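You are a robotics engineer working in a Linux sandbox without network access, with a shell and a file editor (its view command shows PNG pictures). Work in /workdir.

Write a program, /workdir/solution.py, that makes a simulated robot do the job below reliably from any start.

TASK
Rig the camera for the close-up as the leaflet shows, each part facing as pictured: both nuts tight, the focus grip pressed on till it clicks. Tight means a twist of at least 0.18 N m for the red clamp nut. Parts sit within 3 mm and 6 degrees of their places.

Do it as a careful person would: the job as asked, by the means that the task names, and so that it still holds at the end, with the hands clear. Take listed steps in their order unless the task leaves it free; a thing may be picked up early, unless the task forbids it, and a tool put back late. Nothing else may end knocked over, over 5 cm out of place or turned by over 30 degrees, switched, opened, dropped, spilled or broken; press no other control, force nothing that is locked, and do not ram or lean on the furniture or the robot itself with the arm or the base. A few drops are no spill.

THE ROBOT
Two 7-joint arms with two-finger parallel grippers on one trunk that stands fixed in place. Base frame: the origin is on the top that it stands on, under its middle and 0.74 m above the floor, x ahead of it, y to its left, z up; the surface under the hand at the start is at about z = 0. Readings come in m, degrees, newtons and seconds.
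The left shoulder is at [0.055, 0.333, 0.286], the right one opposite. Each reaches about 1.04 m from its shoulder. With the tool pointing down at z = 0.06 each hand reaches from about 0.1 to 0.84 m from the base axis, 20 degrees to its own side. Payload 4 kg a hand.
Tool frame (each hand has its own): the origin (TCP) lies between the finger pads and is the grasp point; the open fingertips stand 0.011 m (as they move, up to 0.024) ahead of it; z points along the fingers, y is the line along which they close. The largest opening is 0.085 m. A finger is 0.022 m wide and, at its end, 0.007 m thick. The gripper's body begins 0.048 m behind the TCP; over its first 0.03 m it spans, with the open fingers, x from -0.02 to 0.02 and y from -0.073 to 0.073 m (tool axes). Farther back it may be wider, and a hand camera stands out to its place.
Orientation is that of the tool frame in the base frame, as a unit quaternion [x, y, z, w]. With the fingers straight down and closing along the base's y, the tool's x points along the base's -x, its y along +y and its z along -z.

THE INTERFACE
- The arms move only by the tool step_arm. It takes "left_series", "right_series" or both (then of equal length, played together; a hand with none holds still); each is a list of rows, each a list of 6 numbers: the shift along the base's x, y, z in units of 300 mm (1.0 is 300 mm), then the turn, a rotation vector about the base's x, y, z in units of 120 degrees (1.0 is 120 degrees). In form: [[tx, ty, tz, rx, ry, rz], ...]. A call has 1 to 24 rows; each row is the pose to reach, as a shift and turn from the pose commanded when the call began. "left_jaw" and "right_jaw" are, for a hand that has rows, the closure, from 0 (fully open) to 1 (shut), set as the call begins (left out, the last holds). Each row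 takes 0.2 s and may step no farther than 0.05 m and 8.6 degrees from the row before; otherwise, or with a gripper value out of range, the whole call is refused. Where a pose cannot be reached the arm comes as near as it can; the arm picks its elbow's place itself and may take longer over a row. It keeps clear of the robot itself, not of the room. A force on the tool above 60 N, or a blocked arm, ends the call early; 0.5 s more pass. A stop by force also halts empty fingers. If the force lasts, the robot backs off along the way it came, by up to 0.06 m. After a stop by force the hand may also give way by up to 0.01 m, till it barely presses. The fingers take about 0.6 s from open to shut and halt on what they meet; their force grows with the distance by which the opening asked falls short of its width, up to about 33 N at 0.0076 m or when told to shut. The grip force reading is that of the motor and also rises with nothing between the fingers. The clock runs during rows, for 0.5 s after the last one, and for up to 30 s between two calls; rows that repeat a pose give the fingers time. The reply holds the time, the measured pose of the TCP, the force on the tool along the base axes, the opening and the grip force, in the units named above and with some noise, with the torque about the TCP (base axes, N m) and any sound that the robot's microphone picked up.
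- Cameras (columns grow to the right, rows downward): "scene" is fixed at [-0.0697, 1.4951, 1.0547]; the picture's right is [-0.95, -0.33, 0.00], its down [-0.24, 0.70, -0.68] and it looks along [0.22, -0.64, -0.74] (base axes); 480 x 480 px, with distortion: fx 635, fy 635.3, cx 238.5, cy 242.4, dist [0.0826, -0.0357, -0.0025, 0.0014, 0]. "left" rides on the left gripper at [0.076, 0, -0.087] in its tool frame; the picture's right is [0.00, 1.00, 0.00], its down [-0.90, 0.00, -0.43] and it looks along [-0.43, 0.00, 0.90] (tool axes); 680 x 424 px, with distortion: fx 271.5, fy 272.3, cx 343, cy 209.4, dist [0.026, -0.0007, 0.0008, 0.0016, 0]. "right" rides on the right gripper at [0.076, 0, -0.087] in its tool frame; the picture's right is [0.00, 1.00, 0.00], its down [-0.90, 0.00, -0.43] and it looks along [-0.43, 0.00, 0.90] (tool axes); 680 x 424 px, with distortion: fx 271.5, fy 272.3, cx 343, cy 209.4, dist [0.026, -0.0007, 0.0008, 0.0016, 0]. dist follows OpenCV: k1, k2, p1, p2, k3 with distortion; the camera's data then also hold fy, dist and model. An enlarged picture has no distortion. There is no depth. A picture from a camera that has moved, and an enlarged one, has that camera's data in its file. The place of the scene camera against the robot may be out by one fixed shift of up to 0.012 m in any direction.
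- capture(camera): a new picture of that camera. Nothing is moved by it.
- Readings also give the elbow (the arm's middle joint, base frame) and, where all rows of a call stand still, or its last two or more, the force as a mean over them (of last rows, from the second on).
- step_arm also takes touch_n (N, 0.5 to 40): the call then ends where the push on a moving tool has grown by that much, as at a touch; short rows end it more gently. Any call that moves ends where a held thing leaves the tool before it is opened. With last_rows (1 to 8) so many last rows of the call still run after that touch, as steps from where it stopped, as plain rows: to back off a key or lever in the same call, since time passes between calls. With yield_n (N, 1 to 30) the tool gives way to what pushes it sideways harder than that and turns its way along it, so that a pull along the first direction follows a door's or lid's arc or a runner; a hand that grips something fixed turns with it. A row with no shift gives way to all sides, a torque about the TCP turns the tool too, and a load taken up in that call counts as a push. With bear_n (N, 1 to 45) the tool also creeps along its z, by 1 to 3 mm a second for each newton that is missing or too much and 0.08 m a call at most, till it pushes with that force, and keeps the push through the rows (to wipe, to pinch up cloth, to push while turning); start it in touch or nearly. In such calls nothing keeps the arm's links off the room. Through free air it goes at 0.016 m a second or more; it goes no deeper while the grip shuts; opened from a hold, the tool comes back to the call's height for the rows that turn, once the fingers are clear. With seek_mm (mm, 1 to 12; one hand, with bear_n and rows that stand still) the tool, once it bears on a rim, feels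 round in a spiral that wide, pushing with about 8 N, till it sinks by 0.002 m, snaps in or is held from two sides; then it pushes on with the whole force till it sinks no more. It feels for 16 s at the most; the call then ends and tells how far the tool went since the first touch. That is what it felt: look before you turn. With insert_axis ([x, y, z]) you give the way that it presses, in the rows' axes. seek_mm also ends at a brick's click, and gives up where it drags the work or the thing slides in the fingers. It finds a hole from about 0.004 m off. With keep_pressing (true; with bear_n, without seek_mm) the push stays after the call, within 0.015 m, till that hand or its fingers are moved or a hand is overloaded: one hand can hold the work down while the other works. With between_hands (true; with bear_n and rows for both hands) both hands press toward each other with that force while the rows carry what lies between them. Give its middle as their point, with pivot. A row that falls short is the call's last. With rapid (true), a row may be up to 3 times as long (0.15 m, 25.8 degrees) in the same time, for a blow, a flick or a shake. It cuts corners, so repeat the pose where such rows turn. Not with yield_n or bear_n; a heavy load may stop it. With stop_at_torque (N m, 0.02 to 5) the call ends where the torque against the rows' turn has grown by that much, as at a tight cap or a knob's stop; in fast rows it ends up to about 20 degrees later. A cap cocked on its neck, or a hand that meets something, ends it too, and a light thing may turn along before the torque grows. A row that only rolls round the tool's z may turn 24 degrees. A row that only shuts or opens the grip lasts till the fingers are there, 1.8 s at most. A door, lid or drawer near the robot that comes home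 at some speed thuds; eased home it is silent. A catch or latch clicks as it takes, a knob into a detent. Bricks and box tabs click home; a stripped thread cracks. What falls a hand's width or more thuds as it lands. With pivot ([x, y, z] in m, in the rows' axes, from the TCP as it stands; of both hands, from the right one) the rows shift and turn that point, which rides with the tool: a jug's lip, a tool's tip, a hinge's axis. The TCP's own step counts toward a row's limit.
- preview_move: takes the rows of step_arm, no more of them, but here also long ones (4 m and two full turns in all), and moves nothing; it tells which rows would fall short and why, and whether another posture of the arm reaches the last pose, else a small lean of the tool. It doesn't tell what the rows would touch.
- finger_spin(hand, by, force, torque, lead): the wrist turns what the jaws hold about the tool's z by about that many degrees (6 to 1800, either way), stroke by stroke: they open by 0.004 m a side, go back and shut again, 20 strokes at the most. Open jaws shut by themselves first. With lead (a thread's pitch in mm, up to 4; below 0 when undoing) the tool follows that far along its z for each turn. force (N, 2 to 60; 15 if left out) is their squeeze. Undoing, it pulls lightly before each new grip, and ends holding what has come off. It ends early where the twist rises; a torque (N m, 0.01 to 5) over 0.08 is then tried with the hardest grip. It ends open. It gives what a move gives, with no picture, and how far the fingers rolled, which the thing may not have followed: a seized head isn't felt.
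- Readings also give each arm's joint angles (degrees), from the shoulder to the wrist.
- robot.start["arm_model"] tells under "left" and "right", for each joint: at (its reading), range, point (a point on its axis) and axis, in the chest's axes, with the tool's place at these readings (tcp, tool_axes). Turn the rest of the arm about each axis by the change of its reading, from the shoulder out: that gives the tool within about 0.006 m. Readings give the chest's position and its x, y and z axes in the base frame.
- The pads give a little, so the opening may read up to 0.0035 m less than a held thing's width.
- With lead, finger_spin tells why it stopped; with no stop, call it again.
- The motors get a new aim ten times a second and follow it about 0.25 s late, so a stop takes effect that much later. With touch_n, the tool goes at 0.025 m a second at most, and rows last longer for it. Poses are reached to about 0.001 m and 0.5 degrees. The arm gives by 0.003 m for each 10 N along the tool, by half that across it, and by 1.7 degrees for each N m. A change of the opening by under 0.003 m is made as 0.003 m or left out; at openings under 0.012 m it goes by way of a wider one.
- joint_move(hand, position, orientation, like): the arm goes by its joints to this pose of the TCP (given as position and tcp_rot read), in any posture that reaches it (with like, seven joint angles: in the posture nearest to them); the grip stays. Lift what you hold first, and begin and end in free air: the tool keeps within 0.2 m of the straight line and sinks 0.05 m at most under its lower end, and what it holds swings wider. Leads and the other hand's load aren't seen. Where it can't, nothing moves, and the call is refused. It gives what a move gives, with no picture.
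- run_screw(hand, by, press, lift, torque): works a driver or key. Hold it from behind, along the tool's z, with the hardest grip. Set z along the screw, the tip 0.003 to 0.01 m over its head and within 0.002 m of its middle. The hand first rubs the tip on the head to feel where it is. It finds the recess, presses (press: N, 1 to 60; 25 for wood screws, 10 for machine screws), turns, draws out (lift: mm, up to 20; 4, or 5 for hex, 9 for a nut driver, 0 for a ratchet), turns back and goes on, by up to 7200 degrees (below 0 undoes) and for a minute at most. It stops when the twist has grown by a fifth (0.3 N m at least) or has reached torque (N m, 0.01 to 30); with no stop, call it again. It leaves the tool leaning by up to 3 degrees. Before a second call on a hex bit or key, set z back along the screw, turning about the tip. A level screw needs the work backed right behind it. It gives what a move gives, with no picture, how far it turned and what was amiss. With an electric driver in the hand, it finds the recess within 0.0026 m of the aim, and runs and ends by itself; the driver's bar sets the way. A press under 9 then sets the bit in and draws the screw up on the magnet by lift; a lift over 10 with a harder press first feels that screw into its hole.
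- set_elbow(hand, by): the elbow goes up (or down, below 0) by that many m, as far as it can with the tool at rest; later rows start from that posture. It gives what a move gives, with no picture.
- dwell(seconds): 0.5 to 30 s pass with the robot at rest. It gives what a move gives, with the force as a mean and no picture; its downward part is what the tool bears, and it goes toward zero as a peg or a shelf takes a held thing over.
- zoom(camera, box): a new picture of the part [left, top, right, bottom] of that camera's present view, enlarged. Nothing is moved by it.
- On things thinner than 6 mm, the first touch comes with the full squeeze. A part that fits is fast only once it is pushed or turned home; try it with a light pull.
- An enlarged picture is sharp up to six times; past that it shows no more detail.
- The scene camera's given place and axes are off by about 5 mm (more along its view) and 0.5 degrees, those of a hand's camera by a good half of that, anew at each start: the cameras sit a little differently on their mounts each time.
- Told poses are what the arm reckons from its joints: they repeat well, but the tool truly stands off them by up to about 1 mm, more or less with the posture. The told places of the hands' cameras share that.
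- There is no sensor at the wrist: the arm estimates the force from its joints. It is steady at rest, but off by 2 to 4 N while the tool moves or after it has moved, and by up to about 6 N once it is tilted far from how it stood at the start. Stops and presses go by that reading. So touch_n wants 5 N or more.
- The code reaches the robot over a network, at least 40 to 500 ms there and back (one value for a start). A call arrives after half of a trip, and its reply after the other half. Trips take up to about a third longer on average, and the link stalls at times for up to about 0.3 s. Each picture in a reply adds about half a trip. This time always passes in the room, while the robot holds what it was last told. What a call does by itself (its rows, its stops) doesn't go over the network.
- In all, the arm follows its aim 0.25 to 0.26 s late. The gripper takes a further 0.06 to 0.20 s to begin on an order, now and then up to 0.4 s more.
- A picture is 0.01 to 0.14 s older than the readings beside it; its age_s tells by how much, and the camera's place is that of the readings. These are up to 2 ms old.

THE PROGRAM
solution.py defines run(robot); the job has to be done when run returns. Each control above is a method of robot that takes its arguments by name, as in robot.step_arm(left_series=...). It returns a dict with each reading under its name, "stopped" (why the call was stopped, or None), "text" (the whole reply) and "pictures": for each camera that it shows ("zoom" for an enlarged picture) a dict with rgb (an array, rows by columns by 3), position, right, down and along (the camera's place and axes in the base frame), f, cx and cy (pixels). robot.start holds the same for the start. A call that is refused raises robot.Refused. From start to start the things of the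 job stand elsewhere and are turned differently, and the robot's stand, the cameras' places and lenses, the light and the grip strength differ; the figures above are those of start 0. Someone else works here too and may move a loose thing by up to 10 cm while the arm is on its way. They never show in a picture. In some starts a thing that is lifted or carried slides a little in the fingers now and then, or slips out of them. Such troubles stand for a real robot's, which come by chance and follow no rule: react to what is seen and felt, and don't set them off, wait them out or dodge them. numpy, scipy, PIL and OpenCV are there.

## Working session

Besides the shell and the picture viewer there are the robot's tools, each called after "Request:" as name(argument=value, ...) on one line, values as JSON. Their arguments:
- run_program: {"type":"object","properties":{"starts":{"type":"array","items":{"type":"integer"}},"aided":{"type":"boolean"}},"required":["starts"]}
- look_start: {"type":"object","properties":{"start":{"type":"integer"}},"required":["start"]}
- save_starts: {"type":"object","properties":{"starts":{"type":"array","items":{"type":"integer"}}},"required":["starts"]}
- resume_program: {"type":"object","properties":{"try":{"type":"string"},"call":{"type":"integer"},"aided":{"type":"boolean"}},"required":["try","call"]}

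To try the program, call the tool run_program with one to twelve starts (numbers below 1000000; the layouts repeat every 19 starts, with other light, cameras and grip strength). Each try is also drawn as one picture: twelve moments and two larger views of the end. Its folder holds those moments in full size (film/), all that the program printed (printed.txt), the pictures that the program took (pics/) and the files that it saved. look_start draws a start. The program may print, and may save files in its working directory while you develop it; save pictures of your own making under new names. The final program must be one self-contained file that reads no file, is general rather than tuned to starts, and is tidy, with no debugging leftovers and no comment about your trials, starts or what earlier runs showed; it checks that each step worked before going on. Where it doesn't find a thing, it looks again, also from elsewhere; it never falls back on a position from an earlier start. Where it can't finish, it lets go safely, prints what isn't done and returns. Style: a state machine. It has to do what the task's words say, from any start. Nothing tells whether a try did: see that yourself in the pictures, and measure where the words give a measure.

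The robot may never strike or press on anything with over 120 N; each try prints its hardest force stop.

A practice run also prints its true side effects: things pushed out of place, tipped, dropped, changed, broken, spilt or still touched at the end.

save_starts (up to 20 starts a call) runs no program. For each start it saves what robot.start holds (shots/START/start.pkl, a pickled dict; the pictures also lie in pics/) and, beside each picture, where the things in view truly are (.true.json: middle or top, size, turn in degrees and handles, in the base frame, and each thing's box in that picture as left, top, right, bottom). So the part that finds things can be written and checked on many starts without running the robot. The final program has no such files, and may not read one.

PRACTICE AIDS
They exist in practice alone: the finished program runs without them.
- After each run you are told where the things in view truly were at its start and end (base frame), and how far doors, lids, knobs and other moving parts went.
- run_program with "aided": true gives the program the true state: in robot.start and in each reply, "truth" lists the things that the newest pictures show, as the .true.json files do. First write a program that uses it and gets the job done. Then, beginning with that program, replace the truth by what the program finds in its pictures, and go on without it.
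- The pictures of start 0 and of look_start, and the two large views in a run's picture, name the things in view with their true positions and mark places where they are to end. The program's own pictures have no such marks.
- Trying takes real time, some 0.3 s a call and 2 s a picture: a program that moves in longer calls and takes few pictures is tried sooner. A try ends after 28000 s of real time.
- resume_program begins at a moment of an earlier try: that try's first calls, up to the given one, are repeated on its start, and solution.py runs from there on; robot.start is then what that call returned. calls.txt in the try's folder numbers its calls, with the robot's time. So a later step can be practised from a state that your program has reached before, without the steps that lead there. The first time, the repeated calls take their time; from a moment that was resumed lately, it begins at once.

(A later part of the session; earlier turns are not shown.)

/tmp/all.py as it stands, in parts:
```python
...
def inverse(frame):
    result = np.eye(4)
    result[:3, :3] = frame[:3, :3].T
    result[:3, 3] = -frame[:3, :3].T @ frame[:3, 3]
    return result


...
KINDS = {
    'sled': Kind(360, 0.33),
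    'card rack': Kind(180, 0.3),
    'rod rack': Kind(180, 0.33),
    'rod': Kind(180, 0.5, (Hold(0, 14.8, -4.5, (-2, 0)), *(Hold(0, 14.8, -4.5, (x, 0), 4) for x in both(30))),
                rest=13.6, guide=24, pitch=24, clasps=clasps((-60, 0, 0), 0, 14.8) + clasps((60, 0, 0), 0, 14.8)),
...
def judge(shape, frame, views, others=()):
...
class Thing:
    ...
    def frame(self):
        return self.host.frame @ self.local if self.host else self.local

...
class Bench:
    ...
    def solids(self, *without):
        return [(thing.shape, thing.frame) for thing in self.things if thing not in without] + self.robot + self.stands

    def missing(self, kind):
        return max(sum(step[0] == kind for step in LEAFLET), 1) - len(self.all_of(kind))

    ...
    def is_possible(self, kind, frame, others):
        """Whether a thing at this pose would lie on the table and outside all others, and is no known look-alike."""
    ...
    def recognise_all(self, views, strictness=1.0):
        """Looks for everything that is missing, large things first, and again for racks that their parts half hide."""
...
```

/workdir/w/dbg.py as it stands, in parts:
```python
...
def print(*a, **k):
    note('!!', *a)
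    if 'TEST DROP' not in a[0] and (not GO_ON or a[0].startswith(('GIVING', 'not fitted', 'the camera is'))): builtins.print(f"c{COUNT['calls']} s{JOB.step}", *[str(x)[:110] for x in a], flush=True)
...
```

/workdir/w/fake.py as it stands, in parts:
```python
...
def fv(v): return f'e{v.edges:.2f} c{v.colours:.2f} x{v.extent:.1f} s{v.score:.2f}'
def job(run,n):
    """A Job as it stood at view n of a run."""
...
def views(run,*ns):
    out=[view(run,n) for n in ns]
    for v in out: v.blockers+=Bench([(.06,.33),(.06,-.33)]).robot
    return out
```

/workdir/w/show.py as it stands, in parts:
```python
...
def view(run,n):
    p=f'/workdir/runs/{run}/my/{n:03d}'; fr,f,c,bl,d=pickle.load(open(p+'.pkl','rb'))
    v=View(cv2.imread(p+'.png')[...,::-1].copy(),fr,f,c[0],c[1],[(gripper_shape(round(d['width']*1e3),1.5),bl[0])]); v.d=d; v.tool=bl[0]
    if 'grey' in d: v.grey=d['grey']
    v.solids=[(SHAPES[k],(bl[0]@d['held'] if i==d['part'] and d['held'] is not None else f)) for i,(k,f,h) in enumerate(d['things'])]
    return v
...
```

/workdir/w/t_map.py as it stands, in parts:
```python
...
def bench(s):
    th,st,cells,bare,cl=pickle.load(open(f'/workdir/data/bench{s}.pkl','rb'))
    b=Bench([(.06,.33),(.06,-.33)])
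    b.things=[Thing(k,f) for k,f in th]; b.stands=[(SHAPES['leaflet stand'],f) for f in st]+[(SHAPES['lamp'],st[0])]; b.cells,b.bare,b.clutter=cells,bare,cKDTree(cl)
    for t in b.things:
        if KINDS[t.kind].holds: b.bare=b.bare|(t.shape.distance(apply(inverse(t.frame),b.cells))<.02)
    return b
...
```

```bash
cd /workdir && cat w/src/40_bench.py; head -40 runs/026_start62/notes.txt | cut -c1-200
```

```text
# ---------------------------------------------------------------- what stands on the table

@dataclass(eq=False)
class Thing:
    """A recognised thing; `local` is its pose in its host's frame, or in the base frame if it has no host."""
    kind: str
    local: np.ndarray
    host: 'Thing' = None

    @property
    def shape(self):
        return SHAPES[self.kind]

    @property
    def frame(self):
        return self.host.frame @ self.local if self.host else self.local

    @property
    def centre(self):
        return apply(self.frame, self.shape.middle)

    def put(self, frame, host=None):
        self.host, self.local = host, inverse(host.frame) @ frame if host else frame


def nearest_gap(points, solids, limit):
    """The least distance of the points from the (shape, pose) pairs, up to a limit."""
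    low, high = points.min(0), points.max(0)
    for shape, frame in solids:
        corners = apply(frame, shape.corners)
        if (corners.min(0) - limit < high).all() and (corners.max(0) + limit > low).all():
            local = (points - frame[:3, 3]) @ frame[:3, :3]
            local = local[((local > shape.low - max(limit, 0)) & (local < shape.high + max(limit, 0))).all(1)]
            if len(local):
                limit = min(limit, shape.distance(local).min())
    return limit


def table_slack(kind):
    """The lens may lie in its cradle, and a rod in its rack or beside it."""
    return ON_TABLE + slack(0, 0, {'lens': 3, 'rod': 1}.get(kind, 0), 0, 0, 0)


def likeliest(matches):
    """Of the (verdict, pose) pairs that score about best, the one with the most evidence; earlier ones win ties."""
    top = max((verdict.score for verdict, _ in matches), default=0.0)
    best = Verdict(evidence=-math.inf), None
    for verdict, frame in matches:
        if verdict.score >= 0.8 * top and verdict.evidence > best[0].evidence + 0.02 * abs(verdict.evidence):
            best = verdict, frame
    return best


def hops(frame):
    """Poses near a fitted one, from which a fit that has caught on the wrong one of two close edges comes free."""
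    return ([raised(frame, height * MM) for height in (-12, -6, 6, 12)] + [frame @ pose(x * MM) for x in both(4)]
            + [frame @ turn((0, 1, 0), angle) for angle in both(6)])


def foot_first(part, frame, views):
    """A block's pose with its foot where it was taken to be, unless the chamfers show at the other end.

    A card that stands on end has not left its rack or its slot, so its foot is down.
    """
    ends = frame, upended(part.kind, frame)
    if part.kind in CARDS and min(map(tilt_of, ends)) < 30:
        return min(ends, key=tilt_of)
    same, other = sorted(ends, key=lambda at: -at[:3, 2] @ part.frame[:3, 2])
    marks = [chamfer_strength(part.shape, at, views) for at in (same, other)]
    note('chamfers', *marks)
    return other if marks[1] > max(2 * marks[0], 0.3) and part.kind != 'clamp' else same


class Bench:
    """The recognised things, the fixed obstacles and a map of where the table is bare."""

    def __init__(self, shoulders):
        self.things = []
        self.robot = [(SHAPES['trunk'], np.eye(4))] + [(SHAPES['column'], pose(*at[:2])) for at in shoulders]
        self.stands = []
        self.cells, self.bare = np.zeros((0, 3)), np.zeros(0, bool)
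        self.clutter = None
        self.rejected = []
        self.fallen = set()

    def all_of(self, kind):
        return [thing for thing in self.things if thing.kind == kind]

    @property
    def sled(self):
        return self.all_of('sled')[0]

    def family(self, thing):
        """The thing and all that is mounted on it."""
        return [thing] + [member for child in self.things if child.host is thing for member in self.family(child)]

    def top_of(self, thing, *without):
        return max(apply(member.frame, member.shape.corners)[:, 2].max()
                   for member in self.family(thing) if member not in without)

    def pieces(self, thing):
        return [(member.shape, inverse(thing.frame) @ member.frame) for member in self.family(thing)]

    def solids(self, *without):
        return [(thing.shape, thing.frame) for thing in self.things if thing not in without] + self.robot + self.stands

    def missing(self, kind):
        return max(sum(step[0] == kind for step in LEAFLET), 1) - len(self.all_of(kind))

    def lacks_parts(self):
        return any(self.missing(kind) for kind, _, _ in LEAFLET)

    def is_possible(self, kind, frame, others):
        """Whether a thing at this pose would lie on the table and outside all others, and is no known look-alike."""
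        shape = SHAPES[kind]
        core = apply(frame, (shape.probe[::4] + shape.middle) / 2)
        if self.stands and TABLE_TOP.distance(apply(inverse(self.stands[0][1]), core)).mean() > 0.005:
            return False
        inside = sum(other.distance(apply(inverse(at), core)) < 0 for other, at in others)
        doubts = sum(name == kind and apart(frame, at)[0] < 0.015 for name, at in self.rejected)
        return np.mean(inside > 0) <= 0.12 and doubts < 2

    def restings(self, kind):
        """How a kind may be lying: as it was laid ready, or on any of its faces once one has fallen."""
        traits, poses = KINDS[kind], []
        if kind in self.fallen:
            poses = [lying(kind, spin) for spin in traits.falls]
            poses += [lying(kind, STANDING)] if kind == 'rod' else []
        return [pose(z=traits.rest * MM)] + poses

    def matches(self, kind, frame, views, reach, others):
        """Fits a kind near a pose: a rod also slid along, others turned end for end."""
        shape, starts = SHAPES[kind], [frame]
        if kind == 'rod':
            starts += [frame @ pose(x * MM) for x in (-9, 9, -18, 18, -27, 27, -36, 36)]
        elif KINDS[kind].holds and (KINDS[kind].period == 360 or tilt_of(frame) > 30):
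            starts.append(swivelled(frame, apply(frame, shape.middle), UP, 180))
        frames = [fit(alone(shape), start, views, reach, table_slack(kind), others) for start in starts]
        return [(judge(shape, at, views, others), at) for at in frames]

    def guesses(self, kind, sweep, restings, others, count):
        """The likeliest rough poses of a kind in a sweep, for the ways of lying that are given."""
        found = []
        for resting in restings:
            period = KINDS[kind].period if tilt_of(resting) < 1 or tilt_of(resting) > 179 else 360
            found += sweep.search(SHAPES[kind], resting, period or 1, 14 if len(restings) == 1 else 3)
        poses = [at for _, at in sorted(found, key=lambda match: -match[0])[:300]]
        return list(islice((at for at in poses if self.is_possible(kind, at, others)), count))

    def locate(self, kind, sweep, known=None):
        """The verdict on the likeliest level pose of a kind in a sweep, and that pose; `known` is to be found again."""
        others, restings = self.solids(known), self.restings(kind)
        found = self.matches(kind, known.frame, sweep.views, 8 * MM, others) if known else []
        for resting in restings:
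            for guess in self.guesses(kind, sweep, [resting], others, 2 if known or len(restings) > 1 else 4):
                found += [match for match in self.matches(kind, guess, sweep.views, 5 * MM, others)
                          if self.is_possible(kind, match[1], others)]
        return likeliest(found)

    def locate_askew(self, kind, sweep, best, known=None):
        """The (verdict, pose) pair so far, or a clearly better one in which the part leans or lies on something."""
        def rated(starts, reach):
            frames = [fit(alone(shape), at, sweep.views, reach, ASKEW, others) for at in starts if at is not None]
            frames = [upended(kind, at) if kind in BLOCKS and tilt_of(at) > 120 else at for at in frames]
            return [(judge(shape, at, sweep.views, others), at) for at in frames]

        shape, others = SHAPES[kind], self.solids(known)
        floors = np.arange(0, self.top_of(self.sled), STOREY)
        if known:
            floors = [max(apply(known.frame, shape.vertices)[:, 2].min() - STOREY / 2, 0)]
        level = [best[1]] + [at for resting in self.restings(kind)
                             for at in self.guesses(kind, sweep, [resting], others, 1)]
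        for floor in floors:
            starts = self.guesses(kind, sweep, [raised(at, floor) for at in leanings(kind)], others, 12)
            found, level = rated(starts + level, 8 * MM), []
            found += rated(hops(likeliest(found)[1]), 4 * MM) if found else []
            rival = likeliest([(verdict, at) for verdict, at in found
                               if apply(at, shape.vertices)[:, 2].min() > -3 * MM
                               and self.is_possible(kind, at, others)])
            new, old = rival[0], best[0]
            if new.edges > old.edges + 0.07 and new.edges * new.score > old.edges * old.score:
                best = rival
            if best[0].edges > 0.6 and best[0].score > KINDS[kind].proof:
                break
        return best

    def recognise(self, kind, sweep, strictness=1.0, askew=False):
        """Adds as many things of a kind as are missing and can be made out in the sweep."""
        while self.missing(kind) > 0:
            verdict, frame = self.locate(kind, sweep)
            if askew:
                verdict, frame = self.locate_askew(kind, sweep, (verdict, frame))
            if verdict.score < KINDS[kind].proof * strictness or askew and verdict.edges < 0.5:
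                return
            self.things.append(Thing(kind, frame))

    def refresh(self, views, place, knocked):
        """Follows or forgets the loose things near a place that have shifted, and looks there for what is missing."""
        sweep = Sweep(views, place - 0.18, place + 0.18, 0.16)
        loose = [thing for thing in self.things[1:] if not thing.host]
        for thing in [thing for thing in loose if np.abs(thing.centre - place)[:2].max() < 0.18]:
            others, proof = self.solids(thing), KINDS[thing.kind].proof
            frame = fit(alone(thing.shape), thing.frame, views, 4 * MM, table_slack(thing.kind), others)
            verdict = judge(thing.shape, frame, views, others)
            if verdict.extent > 1 and verdict.edges < 0.55:
                rival, frame = self.locate(thing.kind, sweep, thing)
                if rival.score > max(proof, verdict.score + 0.1):
                    thing.put(frame)
                elif verdict.score < 0.6 * proof and KINDS[thing.kind].holds:
                    self.things.remove(thing)
                    self.fallen |= {thing.kind} if knocked else set()
        for kind in KINDS:
            self.recognise(kind, sweep, askew=kind in self.fallen)

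    def recognise_all(self, views, strictness=1.0):
        """Looks for everything that is missing, large things first, and again for racks that their parts half hide."""
        y = self.sled.frame[1, 3]
        sweep = Sweep(views, (-0.04, y - 0.46), (0.7, y + 0.42), 0.16)
        for kind in (*KINDS, 'rod rack', 'card rack'):
            if self.missing(kind) > 0 and kind in CARDS and self.all_of('card rack'):
                middle = self.all_of('card rack')[0].frame[:2, 3]
                self.recognise(kind, Sweep(views, middle - 0.08, middle + 0.08), strictness)
            if self.missing(kind) > 0:
                self.recognise(kind, sweep, strictness)
            if kind == 'rod rack' and not self.stands:
                self.place_leaflets(views)
        return sweep

    def place_leaflets(self, views):
        """The leaflet leans behind the racks; the place to its right belongs to another job's leaflet."""
        guesses = [pose(*(rack.frame[:2, 3] + offset)) for kind, offset in
                   (('card rack', (0.035, 0.26)), ('rod rack', (0.045, 0))) for rack in self.all_of(kind)]
        guesses.append(pose(*(self.sled.frame[:2, 3] + (0.15, 0))))
        freedom = ON_TABLE * [1, 1, 1, 1, 1, 0.05]
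        frames = [fit(alone(SHAPES['leaflet']), guess, views, 0.012, freedom, self.solids()) for guess in guesses]
        frame = max(frames, key=lambda at: judge(SHAPES['leaflet'], at, views, self.solids()).edges)
        self.stands = [(SHAPES['leaflet stand'], frame @ pose(y=y)) for y in (0, -0.68)] + [(SHAPES['lamp'], frame)]

    def map_table(self, sweep):
        """Marks where the table is bare but for the parts, and where something low stands that is not of the kit."""
        shares = []
        for layer in (0, 3):
            plain_sum, total = 0, 0
            for image, weight, view in sweep.flattened(layer):
                colours = cv2.blur(image / view.grey, (3, 3))
                value, spread = colours.max(2), np.ptp(colours, axis=2)
                plain_sum += weight * ((spread < 0.11 * value) & (value > 0.55) & (value < 1.42))
                total += weight
            shares.append((plain_sum / (total + 1e-6), total))
        step = (slice(sweep.pad, -sweep.pad, 3),) * 2
        self.cells = np.dstack([sweep.grid[step], np.full(sweep.grid[step].shape[:2], 0.01)]).reshape(-1, 3)
        self.bare = ((shares[0][0] > 0.5) & (shares[0][1] > 0.3))[step].ravel()
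        foreign = ((shares[1][0] < 0.12) & (shares[1][1] > 0.6))[step].ravel()
        for shape, frame in self.solids():
            foreign &= shape.distance(apply(inverse(frame), self.cells)) > 0.016
        for thing in self.things:
            if KINDS[thing.kind].holds and not KINDS[thing.kind].rest:
                self.bare |= thing.shape.distance(apply(inverse(thing.frame), self.cells)) < 0.02
        self.clutter = cKDTree(np.vstack([self.cells[foreign], -UP]))

    def occupy(self, shape, frame):
        """Notes that something stands where the shape would lie at this pose."""
        self.bare &= shape.distance(apply(inverse(frame), self.cells)) > 0.02

    def free_spots(self, part):
        """The roomiest places on bare table near the sled, and a search tree of the places that are taken."""
        taken = ~self.bare | (np.abs(self.cells[:, 1] - self.sled.centre[1]) > 0.39)
        for shape, frame in self.solids(part):
            taken |= shape.distance(apply(inverse(frame), self.cells)) < 0.004
        tree = cKDTree(self.cells[taken, :2])
        room = tree.query(self.cells[:, :2])[0] * (self.cells[:, 0] > 0.05) * (self.cells[:, 0] < 0.5)
        spots = []
        while room.max() > 0.025 and len(spots) < 16:
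            spots.append(self.cells[room.argmax(), :2])
            room[np.linalg.norm(self.cells[:, :2] - spots[-1], axis=1) < 0.06] = 0
        return spots, tree
  c37 v15 calibrated left sled [ 0.1 0.8 -3.2 1.3 1.9 0. ] [369.9 60.3 0. ] -89.952
  c37 v15 == t=70 step 0 rod left l0/0 tilt 0/0 w15 open 33/23 cost 0.0 
  c41 v17 inspect [e0.93 c0.91 x1.9 s0.83] [e0.89 c0.99 x0.9 s0.79] (0.0007 0.0370) [452.8 60.1 13.6] 0.0038
  c44 v17 gripped None 0.0149 26.800 [ 0.3 0.1 -0.1 0.1 0. 1.2]
  c45 v18 in hand [e0.97 c0.96 x0.5 s0.78] [-0. 0. 0.] [-0. -0. -0.1]
  c49 v19 load [e0.83 c0.82 x0.5 s0.60] 0.723 [ 0. -0.1 0. ] [ 0. 0.1 -0.2]
  c50 v20 sled 0.864 [-0.1 -0.3 -0.1 0.1 -0.2 3. ]
  c53 v21 load [e0.86 c0.82 x0.5 s0.63] 0.752 [-0. 0. 0.2] [-0. -0.2 0.1]
  c53 v21 sled 0.808 [-0.1 0.3 -0.1 -0.2 -0.2 -2.6]
  c55 v21 inserted 0 None [-0. -0.2 0. -3. -2.4 4.8] [1.6, 0.7, 1.7]
  c56 v22 load [e0.97 c0.83 x0.5 s0.71] 0.850 [ 0. -0.1 0.1] [ 0. 0.1 -0.1]
  c56 v22 settle 0.213
  c61 v24 sled 0.696 [ 0.2 -0.1 0.1 0.2 0.4 -0.4]
  c61 v24 appraise [e0.83 c0.92 x1.9 s0.74] [-0. -0.4 0.5] [e0.83 c0.92 x1.9 s0.74] [-0.2 -0.4 0.4] 0.959
  c61 v24 == t=138 step 1 rod left l0/0 tilt 0/0 w15 open 27/20 cost 1.0 
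  c65 v26 inspect [e0.94 c0.92 x1.9 s0.84] [e0.90 c0.91 x0.9 s0.76] (0.0006 0.0249) [497.9 60.2 12.9] 0.0002
  c68 v26 gripped None 0.0149 26.600 [ 0.4 0.1 -0.3 -2.8 -0. 1.3]
  c69 v27 in hand [e0.93 c0.88 x0.5 s0.70] [0. 0.1 0. ] [-0. 0.1 0.2]
  c72 v28 load [e0.86 c0.89 x0.5 s0.65] 0.789 [ 0. 0. -0.] [-0. 0.3 -0.1]
  c73 v29 sled 0.764 [-0.2 -0.1 -0.3 -0.4 0.3 0. ]
  c76 v30 load [e0.78 c0.93 x0.5 s0.61] 0.740 [ 0. -0.1 0.1] [ 0. 0.1 -0. ]
  c76 v30 sled 0.712 [ 0.1 0.1 -0.1 -0.2 0.2 2.6]
  c78 v30 inserted 0 None [-0.5 -0.1 0.4 1.9 -3.5 -3.6] [2.3, 0.4, 1.0]
  c79 v31 load [e0.93 c0.93 x0.5 s0.73] 0.891 [0. 0. 0.1] [-0. 0.1 -0. ]
  c79 v31 settle 0.644
  c84 v33 sled 0.736 [-0.1 0.2 0.1 0.1 -0.4 -1.3]
  c84 v33 appraise [e0.81 c0.91 x1.8 s0.72] [-0. 0.3 -0.1] [e0.78 c0.92 x1.8 s0.69] [0.7 0.3 0.1] 1.050
  c84 v33 == t=171 step 2 clamp left l0/0 tilt 0/0 w24 open 42/32 cost 0.3 
  c88 v35 inspect [e0.96 c0.81 x2.0 s0.79] [e0.95 c0.86 x1.0 s0.78] (0.0008 0.0228) [ 385.9 -252.4 0.2] 0.0076
  c91 v35 gripped None 0.0239 27.100 [-0.3 0.2 -0.1 -1.9 -1. 3.8]
  c92 v36 in hand [e0.97 c0.79 x1.0 s0.76] [-0.7 -0.1 -0.1] [ 0. -0.1 0.1]
  c95 v37 load [e0.93 c0.84 x1.0 s0.75] 1.682 [ 0.1 0. -0. ] [ 0. -0.1 0.1]
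  c96 v38 sled 0.808 [-0.2 -0.7 -0.1 -0.1 0.1 -0.8]
  c99 v39 load [e0.94 c0.86 x1.0 s0.77] 1.730 [ 0.1 -0. -0.1] [0. 0. 0.]
  c99 v39 sled 0.852 [-0.2 0.1 0. 0. 0.9 -2. ]
  c101 v39 inserted 0 None [ 0.1 -0.4 -0. -3.9 2.8 -4.2] [1.5, 0.5, 0.4]
  c102 v40 load [e0.95 c0.81 x0.9 s0.74] 1.619 [ 0. 0. -0.1] [ 0. 0.2 -0.1]
  c102 v40 settle 0.196
  c105 v41 sled 0.847 [-0.1 0. -0.2 -0. 0.2 1.5]
  c105 v41 appraise [e0.95 c0.97 x1.0 s0.84] [0.4 0.3 0.4] [e0.94 c0.96 x1.0 s0.83] [1. 0.7 1.2] 2.666
```

```bash
cd /workdir && cat w/src/80_job.py
```

```text
# ---------------------------------------------------------------- the job

HOSTS = {host for _, host, _ in LEAFLET}
FASTENED = ('nut', 'grip')
SURROUNDS = Shape([box(both(45), both(45), (-15, 20), DARK)]).corners
PINNED, PIN_TOUCH = ('clamp', 'nut', 'grip'), 15.0
FEELERS = ((0, 0), (-0.5, 0), (0, -0.8), (-1.2, 0), (1.1, 0), (0, 0.9), (-2.4, 0), (2.4, 0), (1.2, -1.2), (-1.2, 1.2),
           (-1.2, -1.2), (1.2, 1.2), (4, 0), (-4, 0))
NUT_TORQUE, NUT_PITCH, PRESS_FORCE = 0.3, 1.0, 36.0
DIP = 2 * MM
PATIENCE, MOST_ROUNDS, MOST_REVIEWS = 12, 30, 4


class Job(Pilot):
    """The state machine; each state is a method that returns the next state."""

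    def __init__(self, robot):
        super().__init__(robot)
        self.fitted, self.origins = {}, {}
        self.step, self.move, self.lost_at = None, None, None
        self.setbacks, self.rounds, self.stalls, self.fastenings, self.reviews = (Counter() for _ in range(5))
        self.attempts, self.searches, self.review_due = 0, 0, False

    def run(self):
        state = self.survey
        while state:
            try:
                state = state()
            except Setback as setback:
                print(f'{state.__name__}: {setback}')
                self.setbacks[self.step] += 1
                state = self.recover if self.setbacks[self.step] < PATIENCE else self.finish

    # Finding things

    def survey(self):
        """Finds the sled and the kit, and how the left camera sits on its hand."""
        self.fold()
        views = self.tour(FIRST_STOPS, 40 * self.setbacks[None])
        shape = SHAPES['sled']
        guess = Sweep(views, (0.2, -0.1), (0.5, 0.8), 0.17).search(shape, np.eye(4), 360, 1)[0][1]
        frame, self.arm.correction = calibrate(alone(shape), guess, views, self.arm.correction, 8 * MM)
        if judge(shape, frame, views).score < KINDS['sled'].proof:
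            raise Setback('the sled is not in sight')
        self.bench.things = [Thing('sled', frame)]
        self.make_room()
        views += self.tour(MORE_STOPS)
        self.travel(tool_pose((frame[0, 3] + 0.05, frame[1, 3], SURVEY_HEIGHT), 180, (0, 30)))
        views.append(self.look())
        self.calibrate_on(self.bench.sled, views)
        self.bench.map_table(self.bench.recognise_all(views))
        return self.search if self.bench.lacks_parts() else self.choose

    def search(self):
        """Looks over the whole table for what is missing, from other sides than before."""
        self.searches += 1
        views = self.tour(FIRST_STOPS + MORE_STOPS, 70 * (-1) ** self.searches)
        for rack in self.bench.all_of('card rack') if any(self.bench.missing(kind) for kind in CARDS) else ():
            views += self.circle(rack.centre, 0.16, (-110, 0, 110), apply(rack.frame, rack.shape.corners * 1.5))
        self.bench.recognise_all(views, 0.8)
        note('searched', [kind for kind in KINDS if self.bench.missing(kind)])
        if self.step is not None and not self.candidates():
            kind = LEAFLET[self.step][0]
            self.bench.fallen.add(kind)
            self.bench.recognise_all(views, 0.8)
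            if not self.candidates():
                raise Setback(f'the {kind} is not in sight')
        return self.choose

    def lose(self, place, fallen):
        """Forgets where the part is, so that it will be looked for round this place."""
        self.bench.things.remove(self.part)
        self.held, self.lost_at = None, place * [1, 1, 0]
        if fallen:
            self.bench.fallen.add(self.part.kind)
            self.review_due = True

    def look_round(self):
        """Looks for a part round the place where it was lost."""
        place, self.lost_at = self.lost_at, None
        self.bench.refresh(self.circle(place, 0.2, (-110, 0, 110)), place, self.review_due)
        note('looked round', [kind for kind in KINDS if self.bench.missing(kind)], [(t.kind, t.centre * 1e3, tilt_of(t.frame)) for t in self.bench.all_of(self.part.kind)])
        return self.search if self.bench.lacks_parts() else self.choose

    # Choosing and taking a part

    def candidates(self):
        """The parts that could serve for the present step; one that already lies on the rig comes first."""
        parts = [part for part in self.bench.all_of(LEAFLET[self.step][0]) if part not in self.fitted.values()]
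        return [part for part in parts if part.host] or parts

    def choose(self):
        """Plans the next move toward the leaflet's first open step."""
        if self.lost_at is not None:
            return self.look_round
        if self.review_due and self.reviews[len(self.fitted)] < MOST_REVIEWS:
            return self.review
        self.step = next((step for step in range(len(LEAFLET)) if step not in self.fitted), None)
        self.rounds[self.step] += 1
        if self.step is None or self.rounds[self.step] > MOST_ROUNDS:
            return self.finish
        parts = self.candidates()
        if not parts:
            return self.search
        for self.part in parts:
            if self.is_home(self.part.frame):
                self.part.put(self.goal(), self.seat()[0])
                return self.examine
        moves = [move for move in (self.planner.plan(part, *self.seat()) for part in parts) if move]
        if not moves and self.stalls[self.step]:
            moves = [move for move in (self.planner.clearing(part, *self.seat()) for part in parts) if move]
        if not moves:
            self.planner.failed.clear()
            self.planner.awkward.add(self.part.kind)
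            self.stalls[self.step] += 1
            note('!! no hand can take the', self.part.kind, self.part.centre * 1e3, tilt_of(self.part.frame))
            if self.part.host:
                return self.examine
            return self.drag if self.stalls[self.step] % 3 == 0 else self.scrutinize
        self.move = min(moves, key=lambda move: move.cost)
        self.part = self.move.part
        self.use(self.move.arm)
        if not self.arm.calibrated:
            self.calibrate_on(self.bench.sled if self.move.host else self.part)
        return self.inspect

    def scrutinize(self):
        """Looks closely all round a part that no hand seems able to take."""
        part, side = self.part, 25 * (-1) ** self.stalls[self.step]
        self.use_eye(part.centre)
        corners = apply(part.frame, part.shape.corners)
        views = self.circle(part.centre, 0.11, (side - 105, side, side + 105), corners, 0.03)
        self.measure(views, views)
        return self.choose

    def drag(self):
        """Shifts a part that no hand can take with the shut fingertips, and has it looked for again."""
        stroke = self.planner.stroke(self.part, (self.stalls[self.step] // 3 - 1) % 3)
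        if stroke is None:
            raise Setback(f'no finger can get at the {self.part.kind}')
        arm, start, length = stroke
        self.use(arm)
        self.travel(raised(start, 0.04), 0.0)
        lowest = start if is_on_edge(self.part) else raised(start, -0.012)
        touched = arm.play(between(arm.aim, lowest, 0.002), touch_n=TOUCH)
        note('drag', arm.side, start[:3, 3] * 1e3, length * 1e3, 180 - tilt_of(start), touched, (arm.tool - start)[:3, 3] * 1e3, arm.reading('wrist_force'))
        push = {'bear_n': TOUCH} if touched else {'touch_n': 2 * TOUCH}
        arm.play(between(arm.aim, shift(length) @ arm.aim, 0.003), **push)
        note('dragged', (arm.tool - start)[:3, 3] * 1e3, arm.reading('wrist_force'))
        arm.forget_aim()
        self.line(raised(arm.aim, 0.06), 0.015)
        self.lose(self.part.centre + length, True)
        return self.choose

    def seat(self):
        """What the present step's part goes on, and its pose in that thing's frame."""
        _, host, place = LEAFLET[self.step]
        return self.bench.all_of(host)[0], shift(np.array(place) * MM)

    def goal(self):
        host, seat = self.seat()
        return host.frame @ seat

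    def rule_out(self, frame, reason=''):
        """Keeps the planner from choosing the present grasp again at this pose of the part; gives the setback."""
        self.planner.failed.append((self.arm, self.move.grasp, frame))
        return Setback(reason)

    def measure(self, views, newest):
        """Takes the part's pose from close pictures; the newest of them have to show it."""
        part, before = self.part, self.part.frame
        sweep = Sweep(views, part.centre - 0.04, part.centre + 0.04, 0.16)
        verdict, frame = self.bench.locate(part.kind, sweep, part)
        if part.host or part.kind in self.bench.fallen or verdict.edges < 0.6:
            verdict, frame = self.bench.locate_askew(part.kind, sweep, (verdict, frame), part)
            frame = foot_first(part, frame, views) if part.kind in BLOCKS else frame
        latest = judge(part.shape, frame, newest, self.obstacles(part))
        note('inspect', verdict, latest, apart(frame, part.frame), frame[:3, 3] * 1e3, tilt_of(frame))
        by_shape = KINDS[part.kind].period and min(verdict.edges, latest.edges) > 0.72 and latest.extent > 0.3
        gone = latest.score < 0.3 and latest.edges < 0.6
        if not by_shape and (verdict.score < 0.36 or verdict.colours < 0.3 or gone):
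            self.bench.rejected.append((part.kind, before))
            self.lose(part.centre, part.host is not None)
            raise Setback(f'the {part.kind} is not where it was')
        if not KINDS[part.kind].period and frame[2, 2] * before[2, 2] > 0.99:
            frame = swivelled(frame, frame[:3, 3], UP, yaw_of(before) - yaw_of(frame))
        if tilt_of(frame) > 15:
            self.bench.fallen.add(part.kind)
        part.put(frame, part.host)

    def inspect(self):
        """Measures the part closely, just before taking it."""
        move, part, before = self.move, self.part, self.part.frame
        hover = raised(before @ move.grasp.tool, BACK_OFF, move.entry.way)
        if not self.way_to(hover, move.entry.opening):
            raise self.rule_out(before, f'there is no free way to the {part.kind}')
        one_side_tells = not (KINDS[part.kind].period or part.host or part.kind in self.bench.fallen)
        views = [] if one_side_tells else self.look_across(part, hover, 0.02)
        self.travel(hover, move.entry.opening)
        views.append(self.look_at(part, 0.02))
        self.measure(views, views[-1:])
        distance, angle = apart(before, part.frame)
        move.entry = self.planner.entry(self.arm, part, part.frame, move.grasp)
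        return self.grasp if move.entry and distance < 0.015 and angle < 20 else self.choose

    def grasp(self):
        """Closes the fingers on the part, down to its bed if it is a card that lies flat, and lifts it clear."""
        move, arm, part = self.move, self.arm, self.part
        flatness = part.frame[2, 0] if part.kind in CARDS else 0.0
        tool = raised(part.frame @ move.grasp.tool, -DIP * flatness * (abs(flatness) > 0.7), part.frame[:3, 0])
        self.line(raised(tool, BACK_OFF - 0.01, move.entry.way), width=move.entry.opening)
        stopped = arm.play(between(arm.aim, tool, 0.005), touch_n=TOUCH)
        if stopped and apart(arm.tool, tool)[0] > 2 * MM:
            raise self.rule_out(part.frame, f'the fingers met something on their way to the {part.kind}')
        arm.set_width(0)
        note('gripped', stopped, arm.width, arm.reading('grip_force'), difference(tool, arm.tool) * 1e3)
        if not self.is_gripped():
            raise self.rule_out(part.frame, f'the fingers did not close on the {part.kind}')
        view = self.look(self.near_pads(part.frame))
        held = self.fit_load(view, inverse(tool) @ part.frame, 3 * MM, GRIPPED)
        note('in hand', self.judge_load(view, held), (held - inverse(tool) @ part.frame)[:3, 3] * 1e3, np.degrees(difference(inverse(tool) @ part.frame, held)[3:]))
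        if self.judge_load(view, held).edges < 0.5 and self.setbacks[self.step] < 3:
            raise Setback(f'the {part.kind} does not sit in the hand as it should')
        self.held = held
        if not part.host:
            self.origins[part] = part.frame
        top = raised(arm.aim, move.entry.straight)
        self.follow(between(arm.aim, top, 0.008) + between(top, raised(top, BACK_OFF / 2, move.entry.way), 0.02))
        return self.carry

    def is_gripped(self):
        width = self.move.grasp.width
        return max(width - 4.5 * MM, 1.5 * MM) < self.arm.width < width + 2.5 * MM

    # Putting it in its place

    def seat_tool(self, height):
        """The tool's pose that holds the part this high over its goal."""
        return raised(self.move.goal, height) @ inverse(self.held)

    def mouth(self):
        """How high over its goal the part meets its guides."""
        return KINDS[self.part.kind].guide * MM if self.move.host else self.move.exit.straight - 6 * MM

    def watch_load(self, *more):
        """A picture of the held part and of further points, and the part's pose in the hand by that picture."""
        if not self.is_gripped():
            raise Setback(f'the {self.part.kind} has left the hand')
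        view = self.look(np.vstack([self.near_pads(self.arm.tool @ self.held), *more]))
        return view, self.track_load(view)

    def carry(self):
        """Brings the part high over its goal and makes sure of the sled and of the part's seat in the hand."""
        move, low = self.move, self.mouth() + 0.02
        over = self.bench.top_of(self.bench.sled, self.part) + 0.015 - move.goal[2, 3] - self.part.shape.low[2]
        high = move.host and over > low and self.planner.reaches(self.arm, self.seat_tool(over))
        self.travel(self.seat_tool(over if high else low))
        self.held = self.watch_load()[1]
        if move.host and not self.measure_sled([self.hide_load(self.look(apply(move.goal, SURROUNDS * 1.8)))], 5 * MM):
            self.find_sled()
            fittings = self.planner.fittings(self.part, *self.seat(), (self.arm, move.grasp))
            self.move = fittings[0] if fittings else self.way_back()
            self.travel(self.seat_tool(self.mouth() + 0.02))
        self.line(self.seat_tool(self.mouth() + 0.02), 0.02)
        self.attempts = 0
        return self.align

    def way_back(self):
        """The move that returns the held part to where it was taken from, if the hand can; else the present move."""
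        move, origin = self.move, self.origins[self.part]
        shape, straight = self.part.shape, 0.022 if self.part.kind in CARDS else 0.012
        access = self.planner.access(self.arm, shape, origin, move.grasp, self.obstacles(), PICK_MARGINS, straight)
        return replace(move, host=None, seat=origin, exit=access) if access else move

    def align(self):
        """Measures the held part and its seat in one picture, just above the guides."""
        move = self.move
        self.line(self.seat_tool(self.mouth() + 0.006), 0.005, touch_n=TOUCH)
        view, self.held = self.watch_load(apply(raised(move.goal, self.mouth() / 2), SURROUNDS))
        if move.host:
            view = self.hide_load(view)
            if not self.measure_sled([view], 2.5 * MM):
                raise Setback('the sled is not where it was')
            if move.host.host:
                frame, share = self.refit(move.host, [view], 1.5 * MM, MEASURED)
                note('host', share, difference(move.host.frame, frame) * 1e3)
                move.host.put(frame, move.host.host)
        return self.insert

    def insert(self):
        """Lowers the part into its guides; each new attempt feels for them a little farther aside."""
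        arm, mouth = self.arm, self.mouth()
        drop = KINDS[self.part.kind].drop * MM if self.move.host else 0.0
        aside = self.seat_tool(0)[:3, :2] @ FEELERS[self.attempts] * [MM, MM, 0]
        above, entered, seated = (shift(aside) @ self.seat_tool(height)
                                  for height in (mouth + 0.004, max(mouth - 0.005, drop), drop))
        self.line(above, 0.01)
        force = PIN_TOUCH if self.move.host and self.part.kind in PINNED else TOUCH
        stopped = arm.play(between(above, entered, 0.0015) + between(entered, seated, 0.003), touch_n=force)
        short = arm.tool[2, 3] - seated[2, 3]
        note('inserted', self.attempts, stopped, difference(seated, arm.tool) * 1e3, arm.reading('wrist_force'))
        if not self.is_gripped():
            raise Setback(f'the {self.part.kind} has left the hand')
        if not self.move.host:
            if short > 0.005 and self.move.seat is not self.origins[self.part]:
                self.bench.occupy(self.part.shape, self.move.seat)
                raise Setback(f'the place for the {self.part.kind} is not free')
            return self.release if short < 0.007 else self.retry
        if short > max(mouth - 0.005 - drop, 0.002):
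            return self.retry
        if short > 0.004:
            stopped = arm.play(between(arm.aim, seated, 0.002), touch_n=2 * TOUCH)
            note('pushed', stopped, difference(seated, arm.tool) * 1e3)
        return self.settle

    def settle(self):
        """Makes sure, before letting go, that the part went in and that neither it nor the bar gave way instead."""
        move, corners = self.move, self.part.shape.corners
        on_bar = move.host.kind == 'bar'
        view, held = self.watch_load(*([apply(move.host.frame, move.host.shape.corners)] if on_bar else []))
        rise = (apply(view.tool @ held, corners) - apply(move.goal, corners))[:, 2].max()
        note('settle', rise * 1e3 - KINDS[self.part.kind].drop)
        if rise > (KINDS[self.part.kind].drop + 5.5) * MM and self.setbacks[self.step] < 2:
            return self.retry
        return self.retry if on_bar and self.is_tipped(move.host, self.hide_load(view)) else self.release

    def retry(self):
        """Lifts the part off the rim that it has met."""
        self.attempts += 1
        self.lift(self.mouth() + 0.006)
        if self.attempts == len(FEELERS):
            raise Setback(f'the {self.part.kind} does not go in')
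        return self.align

    def lift(self, height):
        """Raises the held part to this height over its goal; where the arm cannot, it draws back instead."""
        arm = self.arm
        top = raised(arm.aim, max(self.seat_tool(height)[2, 3] - arm.aim[2, 3], 0.005))
        if arm.play(between(arm.aim, top, 0.006)):
            self.line(raised(arm.aim, 0.04, -arm.aim[:3, 2]), 0.01)

    def release(self):
        """Opens the fingers and backs off."""
        move = self.move
        self.arm.set_width(move.exit.opening)
        self.held = None
        self.part.put(self.goal() if move.host else move.goal, move.host)
        self.line(raised(self.arm.aim, BACK_OFF, move.exit.way), 0.015)
        return self.verify if move.host else self.choose

    # Fastening

    def tighten(self):
        """Runs the nut down, centring the hand between turns, till the twist has stopped it twice running."""
        self.use(self.move.arm)
        arm, stops, opening = self.arm, 0, 0.042
        tool = raised(self.move.goal @ self.move.grasp.tool, -2.5 * MM)
        self.travel(raised(tool, 0.045), opening)
        self.line(tool, 0.005, touch_n=TOUCH)
        for _ in range(9):
            angle = 120 if stops else 720
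            reply = self.link.call('finger_spin', hand=arm.side, by=angle, torque=NUT_TORQUE, lead=NUT_PITCH)
            arm.forget_aim()
            note('spin', (arm.tool - tool)[:3, 3] * 1e3, reply['text'])
            stops = stops + 1 if 'twist' in (reply['stopped'] or '') else 0
            arm.set_width(opening)
            if stops == 2:
                self.fastenings[self.step] += 1
                self.line(raised(arm.aim, BACK_OFF), 0.015)
                return self.verify
            self.line(tool_pose(tool[:3, 3], yaw_and_lean(arm.tool)[0]), 0.01)
        raise Setback('the nut does not come tight')

    def press(self):
        """Presses the focus grip on with the shut fingertips till it is heard to snap in."""
        self.use(self.move.arm)
        top = raised(self.goal(), self.part.shape.high[2] + fingertip(0))
        tool = tool_pose(top[:3, 3], yaw_and_lean(self.move.goal @ self.move.grasp.tool)[0])
        self.travel(raised(tool, 0.04), 0.0)
        self.line(raised(tool, 0.012), 0.01, touch_n=TOUCH)
        force = PRESS_FORCE + 4 * bool(self.setbacks[self.step])
        stopped = self.arm.play(between(self.arm.aim, raised(tool, -0.016), 0.0015), touch_n=force)
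        note('pressed', stopped, difference(tool, self.arm.tool) * 1e3, self.arm.reading('wrist_force'), self.link.heard)
        self.line(raised(tool, BACK_OFF - 0.02), 0.012, FULL_OPENING / 2)
        if 'snap' not in self.link.heard and 'click' not in self.link.heard:
            raise Setback('the focus grip did not click')
        self.fastenings[self.step] += 1
        return self.verify

    # Checking

    def toward_goal(self, frame):
        return min(twins(self.part.kind, frame), key=lambda twin: apart(twin, self.goal())[1])

    def is_home(self, frame):
        """Whether the part would be on its seat at this pose; one that is yet to be fastened may stand higher."""
        offset = inverse(self.goal()) @ self.toward_goal(frame)
        if self.part.kind in FASTENED and not self.fastenings[self.step]:
            offset[2, 3] = max(offset[2, 3] - 0.007, min(offset[2, 3], 0))
        angle = apart(offset, np.eye(4))[1] if KINDS[self.part.kind].period else tilt_of(offset)
        return np.linalg.norm(offset[:3, 3]) < 3 * MM and angle < 5

    def measure_fitted(self, views):
        self.measure_sled(views, 3 * MM, self.part)
        return self.appraise(self.part, self.goal(), views)

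    def verify(self):
        """Looks whether the part sits on its seat."""
        part = self.part
        views = [self.look_at(part, 0.04)]
        if part.kind in HOSTS or part.kind == 'rod':
            views += self.look_across(part, self.arm.tool, 0.04)
        verdict, frame = self.measure_fitted(views)
        clear = verdict.edges > 0.62 and verdict.score > 0.36
        return self.accept(frame) if clear and self.is_home(frame) else self.examine

    def examine(self):
        """Looks all round a part that may not be on its seat; if it is not, it will be taken again."""
        part = self.part
        self.use_eye(part.centre)
        distance = self.bench.top_of(part) - part.centre[2] + 0.08
        views = self.circle(part.centre, distance, (-110, 0, 110), apply(part.frame, part.shape.corners * 1.3))
        verdict, frame = self.measure_fitted(views)
        if verdict.edges < 0.7:
            sweep = Sweep(views, part.centre - 0.05, part.centre + 0.05, 0.16)
            verdict, frame = self.bench.locate_askew(part.kind, sweep, (verdict, frame), part)
        fastenings = self.fastenings[self.step]
        if verdict.edges < 0.48 or verdict.score < 0.26:
            self.fastenings[self.step] = 0
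            self.lose(part.centre, True)
            raise Setback(f'the {part.kind} is not on its seat')
        if self.is_home(frame) or fastenings > 1:
            return self.accept(frame)
        if fastenings:
            return self.fasten()
        part.put(frame, part.host)
        raise Setback(f'the {part.kind} sits askew')

    def fasten(self):
        return self.tighten if self.part.kind == 'nut' else self.press

    def accept(self, frame):
        """Counts the step as done once its part is fast; gives the next state."""
        part = self.part
        if part.kind in FASTENED and not self.fastenings[self.step]:
            return self.fasten()
        part.put(self.toward_goal(frame) if part.kind in HOSTS else self.goal(), part.host)
        self.fitted[self.step] = part
        self.review_due |= self.is_rigged()
        return self.choose

    def is_rigged(self):
        return len(self.fitted) == len(LEAFLET)

    def review(self):
        """Looks over the rig after a fall and at the end, and opens the step of a part that has left its seat."""
        self.reviews[len(self.fitted)] += 1
        self.review_due = False
        sled = self.bench.sled
        self.use(self.arms[0])
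        views = self.circle(sled.centre, self.bench.top_of(sled) + 0.08, (-100, 0, 100))
        if not self.measure_sled(views, 4 * MM):
            self.find_sled()
        for step, part in reversed(self.fitted.items()):
            if part.kind not in FASTENED + ('rod', 'clamp') and len(self.bench.family(part)) == 1:
                self.step, self.part = step, part
                verdict, frame = self.appraise(part, self.goal(), views)
                if verdict.extent > 0.6 and (verdict.edges < 0.45 or not self.is_home(frame)):
                    del self.fitted[step]
                    self.review_due = True
                    return self.examine
        return self.choose

    # Setbacks and the end

    def recover(self):
        """Gets the hand clear after a setback, and takes up the work again."""
        arm = self.arm
        arm.forget_aim()
        if not self.bench.stands:
            return self.survey
        if self.held is not None and self.is_gripped():
            self.lift(self.mouth() + 0.02)
            self.use(arm)
            if self.setbacks[self.step] % 2 == 0:
                self.rule_out(self.origins[self.part])
            if self.setbacks[self.step] % 2 == 0 or not self.move.host:
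                self.move = self.way_back()
            return self.carry
        if self.held is not None and self.move.host and apart(arm.tool, self.seat_tool(0))[0] < self.mouth() + 0.012:
            self.part.put(self.goal(), self.move.host)
            self.held, self.review_due = None, True
            self.line(raised(arm.aim, BACK_OFF), 0.015)
            return self.examine
        if self.held is not None:
            back = (self.origins[self.part] - arm.tool)[:3, 3] * [1, 1, 0]
            self.lose(arm.tool[:3, 3] + unit(back) * min(np.linalg.norm(back), 0.08), True)
        self.back_off()
        return self.choose

    def back_off(self):
        """Opens the fingers a little and draws the hand back from whatever it is near."""
        arm = self.arm
        if not self.planner.is_free(arm, arm.tool, arm.width, self.obstacles(), 0.014):
            arm.set_width(min(arm.width + 0.012, FULL_OPENING))
            self.line(raised(arm.aim, 0.06, -arm.tool[:3, 2]), 0.015)

    def set_down(self):
        """Leaves the held part where it was taken from or, failing that, on what lies under it."""
        arm = self.arm
        with suppress(Setback):
            self.travel(raised(self.origins[self.part], 0.03) @ inverse(self.held))
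        arm.play(between(arm.aim, raised(arm.aim, -arm.aim[2, 3]), 0.004), touch_n=TOUCH)
        self.part.put(arm.tool @ self.held)
        self.held = None

    def finish(self):
        """Leaves the hands empty and clear, and tells what is not done."""
        undone = [LEAFLET[step][0] for step in range(len(LEAFLET)) if step not in self.fitted]
        print('not fitted: ' + ', '.join(undone) if undone else 'the camera is rigged')
        with suppress(Setback):
            self.arm.forget_aim()
            if self.held is not None and self.is_gripped():
                self.set_down()
            self.held = None
            self.back_off()
            self.park()
        return None


def run(robot):
    Job(robot).run()
```

```bash
cd /workdir && cat w/fake.py; grep -n "battery\|searched" runs/026_start62/notes.txt | cut -c1-200 | head; cat w/build.sh; cat w/t_plan.py
```

```text
exec(open('/workdir/w/t_plan.py').read().split("for s in map(int")[0])
exec(open('/workdir/w/show.py').read().split("if __name__")[0].split('\n',1)[1])
LOG=[]
def note(*a): LOG.append(a)
def fv(v): return f'e{v.edges:.2f} c{v.colours:.2f} x{v.extent:.1f} s{v.score:.2f}'
def job(run,n):
    """A Job as it stood at view n of a run."""
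    v=view(run,n); s=int(run.split('start')[1])%19
    j=Job(Rob(s)); b0=bench(s); b=j.bench
    b.cells,b.bare,b.clutter=b0.cells,b0.bare,b0.clutter
    T=[Thing(k,f) for k,f,h in v.d['things']]
    for _ in range(4):
        for t,(k,f,h) in zip(T,v.d['things']):
            if h is not None: t.put(f,T[h])
    b.things=T; b.stands=[(SHAPES['leaflet stand'],f) for f in v.d['stands'][:2]]+[(SHAPES['lamp'],f) for f in v.d['stands'][:1]]; b.fallen=set(v.d.get('fallen',()))
    j.part=T[v.d['part']] if v.d['part'] is not None else None; j.held=v.d['held']; j.step=v.d['step']
    j.planner.rests={a:j.rest_pose(a) for a in j.arms}
    for a in j.arms: setpose(a,j.planner.rests[a])
    j.arm=j.arms[v.d['side']=='right']; setpose(j.arm,v.tool); j.link.reply[j.arm.side+'_grip_width']=v.d['width']; j.v=v
    return j
def views(run,*ns):
    out=[view(run,n) for n in ns]
    for v in out: v.blockers+=Bench([(.06,.33),(.06,-.33)]).robot
    return out
162:  c350 v111 == t=1060 step 10 battery right l0/0 tilt 0/0 w37 open 55/45 cost 0.8 
#!/bin/bash
# usage: build.sh [extra files...]
cd /workdir
cat w/src/*.py "$@" > solution.py
python3 -c "import ast;ast.parse(open('solution.py').read())"
exec(open('/workdir/w/t_map.py').read().split("if __name__")[0])
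class Rob:
    def __init__(s,n): s.start=pickle.load(open(f'/workdir/shots/{n}/start.pkl','rb'))
def park(arm,y):
    az=100 if arm.side=='left' else math.degrees(math.asin(np.clip((y-0.62+0.33)/0.27,-0.87,0.77)))
    return arm.at_polar(0.3 if arm.side=='left' else .27,az,.36,az+180)
def setpose(arm,t):
    arm.link.reply={**arm.link.reply,arm.side+'_position':t[:3,3],arm.side+'_tcp_rot':Rotation.from_matrix(t[:3,:3]).as_quat(),arm.side+'_joint angles':(arm.posture(t) or [np.zeros(7)])[0]}; arm.aim=t
for s in map(int,sys.argv[1:]):
    b=bench(s); link=Link(Rob(s)); arms=[Arm(link,'left'),Arm(link,'right')]
    for a in arms: setpose(a,park(a,b.sled.frame[1,3]))
    P=Planner(b,arms); out=[]; t0=time.time(); last=arms[0]
    for kind,hk,at in LEAFLET:
        for rep in range(4):
            parts=[t for t in b.all_of(kind) if t.host is None]
            if not parts: out.append(f'{kind}:MISSING'); break
            host=b.all_of(hk)[0]; seat=shift(np.array(at)*MM)
            ms=[m for m in (P.plan(p,host,seat) for p in parts) if m]
            if not ms: ms=[m for m in (P.clearing(p,host,seat) for p in parts) if m]
            if not ms:
                out.append(f'{kind}:NOPLAN({len(P.fittings(parts[0],host,seat))})'); parts[0].put(host.frame@seat,host); break
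            m=min(ms,key=lambda m:m.cost); fl=''
            if m.arm is not last:
                if not P.route(last,last.aim,P.rests[last],.085,b.solids()): fl+=' NOPARK'
                setpose(last,P.rests[last]); last=m.arm
            tool=m.part.frame@m.grasp.tool
            if not P.route(m.arm,m.arm.aim,raised(tool,BACK_OFF,m.entry.way),m.entry.opening,b.solids()): fl+=' NOROUTE1'
            setpose(m.arm,raised(raised(tool,m.entry.straight),BACK_OFF,m.entry.way))
            hov=raised(m.goal@m.grasp.tool,m.exit.straight+KINDS[kind].drop*MM)
            if not P.route(m.arm,m.arm.aim,hov,m.grasp.width,b.solids(m.part),(m.part.shape,inverse(m.grasp.tool))): fl+=' NOROUTE2'
            setpose(m.arm,raised(m.goal@m.grasp.tool,BACK_OFF,m.exit.way))
            if m.cost>.9 or fl or not m.host: out.append(f"{m.part.kind}:{m.arm.side[0]}{'' if m.host else ' STAGE'} l{180-tilt_of(m.part.frame@m.grasp.tool):.0f} w{m.grasp.width*1e3:.0f} c{m.cost:.1f} q{m.arm.posture(tool)[0][6]:.0f}{fl}")
            m.part.put(m.goal,m.host)
            if m.host: break
    print(s,f'{time.time()-t0:.0f}s',' | '.join(out),flush=True)
```

```bash
cd /workdir && cat > /tmp/t62.py <<'EOF'
exec(open('/workdir/w/fake.py').read())
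run=sys.argv[1]; kind=sys.argv[2]
n=1
while view(run,n+1).d['state']=='survey': n+=1
j=job(run,n+1); old=list(j.bench.things); vs=views(run,*range(1,n+1)); corr=j.v.d['corr'] if j.v.d['side']=='left' else None
for v in vs:
    if corr is not None: v.frame=v.frame@inverse(v.d['corr'])@corr
b=j.bench
print([ (t.kind,(t.centre*1e3).round()) for t in old if t.kind==kind], b.stands[0][1][:3,3])
for t in old:
    if t.kind==kind:
        print('judge',fv(judge(t.shape,t.frame,vs,b.solids(t))), b.is_possible(kind,t.frame,b.solids(t)))
b.things=[old[0]]; b.stands=[]
orig=b.locate
def loc(k,sw,known=None):
    r=orig(k,sw,known)
    if k==kind: print(k,fv(r[0]),None if r[1] is None else (r[1][:3,3]*1e3).round())
    return r
b.locate=loc
b.recognise_all(vs); print(b.stands[0][1][:3,3], [k for k in KINDS if b.missing(k)])
EOF
python3 /tmp/t62.py 026_start62 battery; cat w/t_map.py | head -20
```

```text
[('battery', array([175., 209.,  25.]))] [0.517 0.06  0.   ]
judge e0.84 c0.84 x4.3 s0.74 True
battery e0.44 c0.14 x3.0 s0.17 [ 427. -366.   -0.]
[0.518 0.06  0.   ] ['battery']
exec(open('/workdir/w/ld.py').read())
def bench(s):
    th,st,cells,bare,cl=pickle.load(open(f'/workdir/data/bench{s}.pkl','rb'))
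    b=Bench([(.06,.33),(.06,-.33)])
    b.things=[Thing(k,f) for k,f in th]; b.stands=[(SHAPES['leaflet stand'],f) for f in st]+[(SHAPES['lamp'],st[0])]; b.cells,b.bare,b.clutter=cells,bare,cKDTree(cl)
    for t in b.things:
        if KINDS[t.kind].holds: b.bare=b.bare|(t.shape.distance(apply(inverse(t.frame),b.cells))<.02)
    return b
def plot(b,s,sc=620):
    y0=b.sled.frame[1,3]
    img=np.full((int(.82*sc),int(.96*sc),3),60,np.uint8)
    P=lambda p:(int((y0+.45-p[1])*sc),int((.72-p[0])*sc))
    for c,ba in zip(b.cells,b.bare): cv2.circle(img,P(c),3,(170,170,170) if ba else (110,110,110),-1)
    for c in b.clutter.data: cv2.circle(img,P(c),2,(255,0,255),-1)
    for sh,fr in b.solids():
        for lo,hi in sh.rings:
            if sh is SHAPES['trunk'] and hi[0,2]>.3: continue
            cv2.polylines(img,[cv2.convexHull(np.array([P(p) for p in apply(fr,np.vstack([lo,hi]))]))],True,(0,0,0),1)
    for t in b.things: cv2.putText(img,t.kind[:5],P(t.centre),0,.35,(0,0,255))
    for c in b.free_spots(None)[0]: cv2.circle(img,P(c),8,(0,200,0),1)
```

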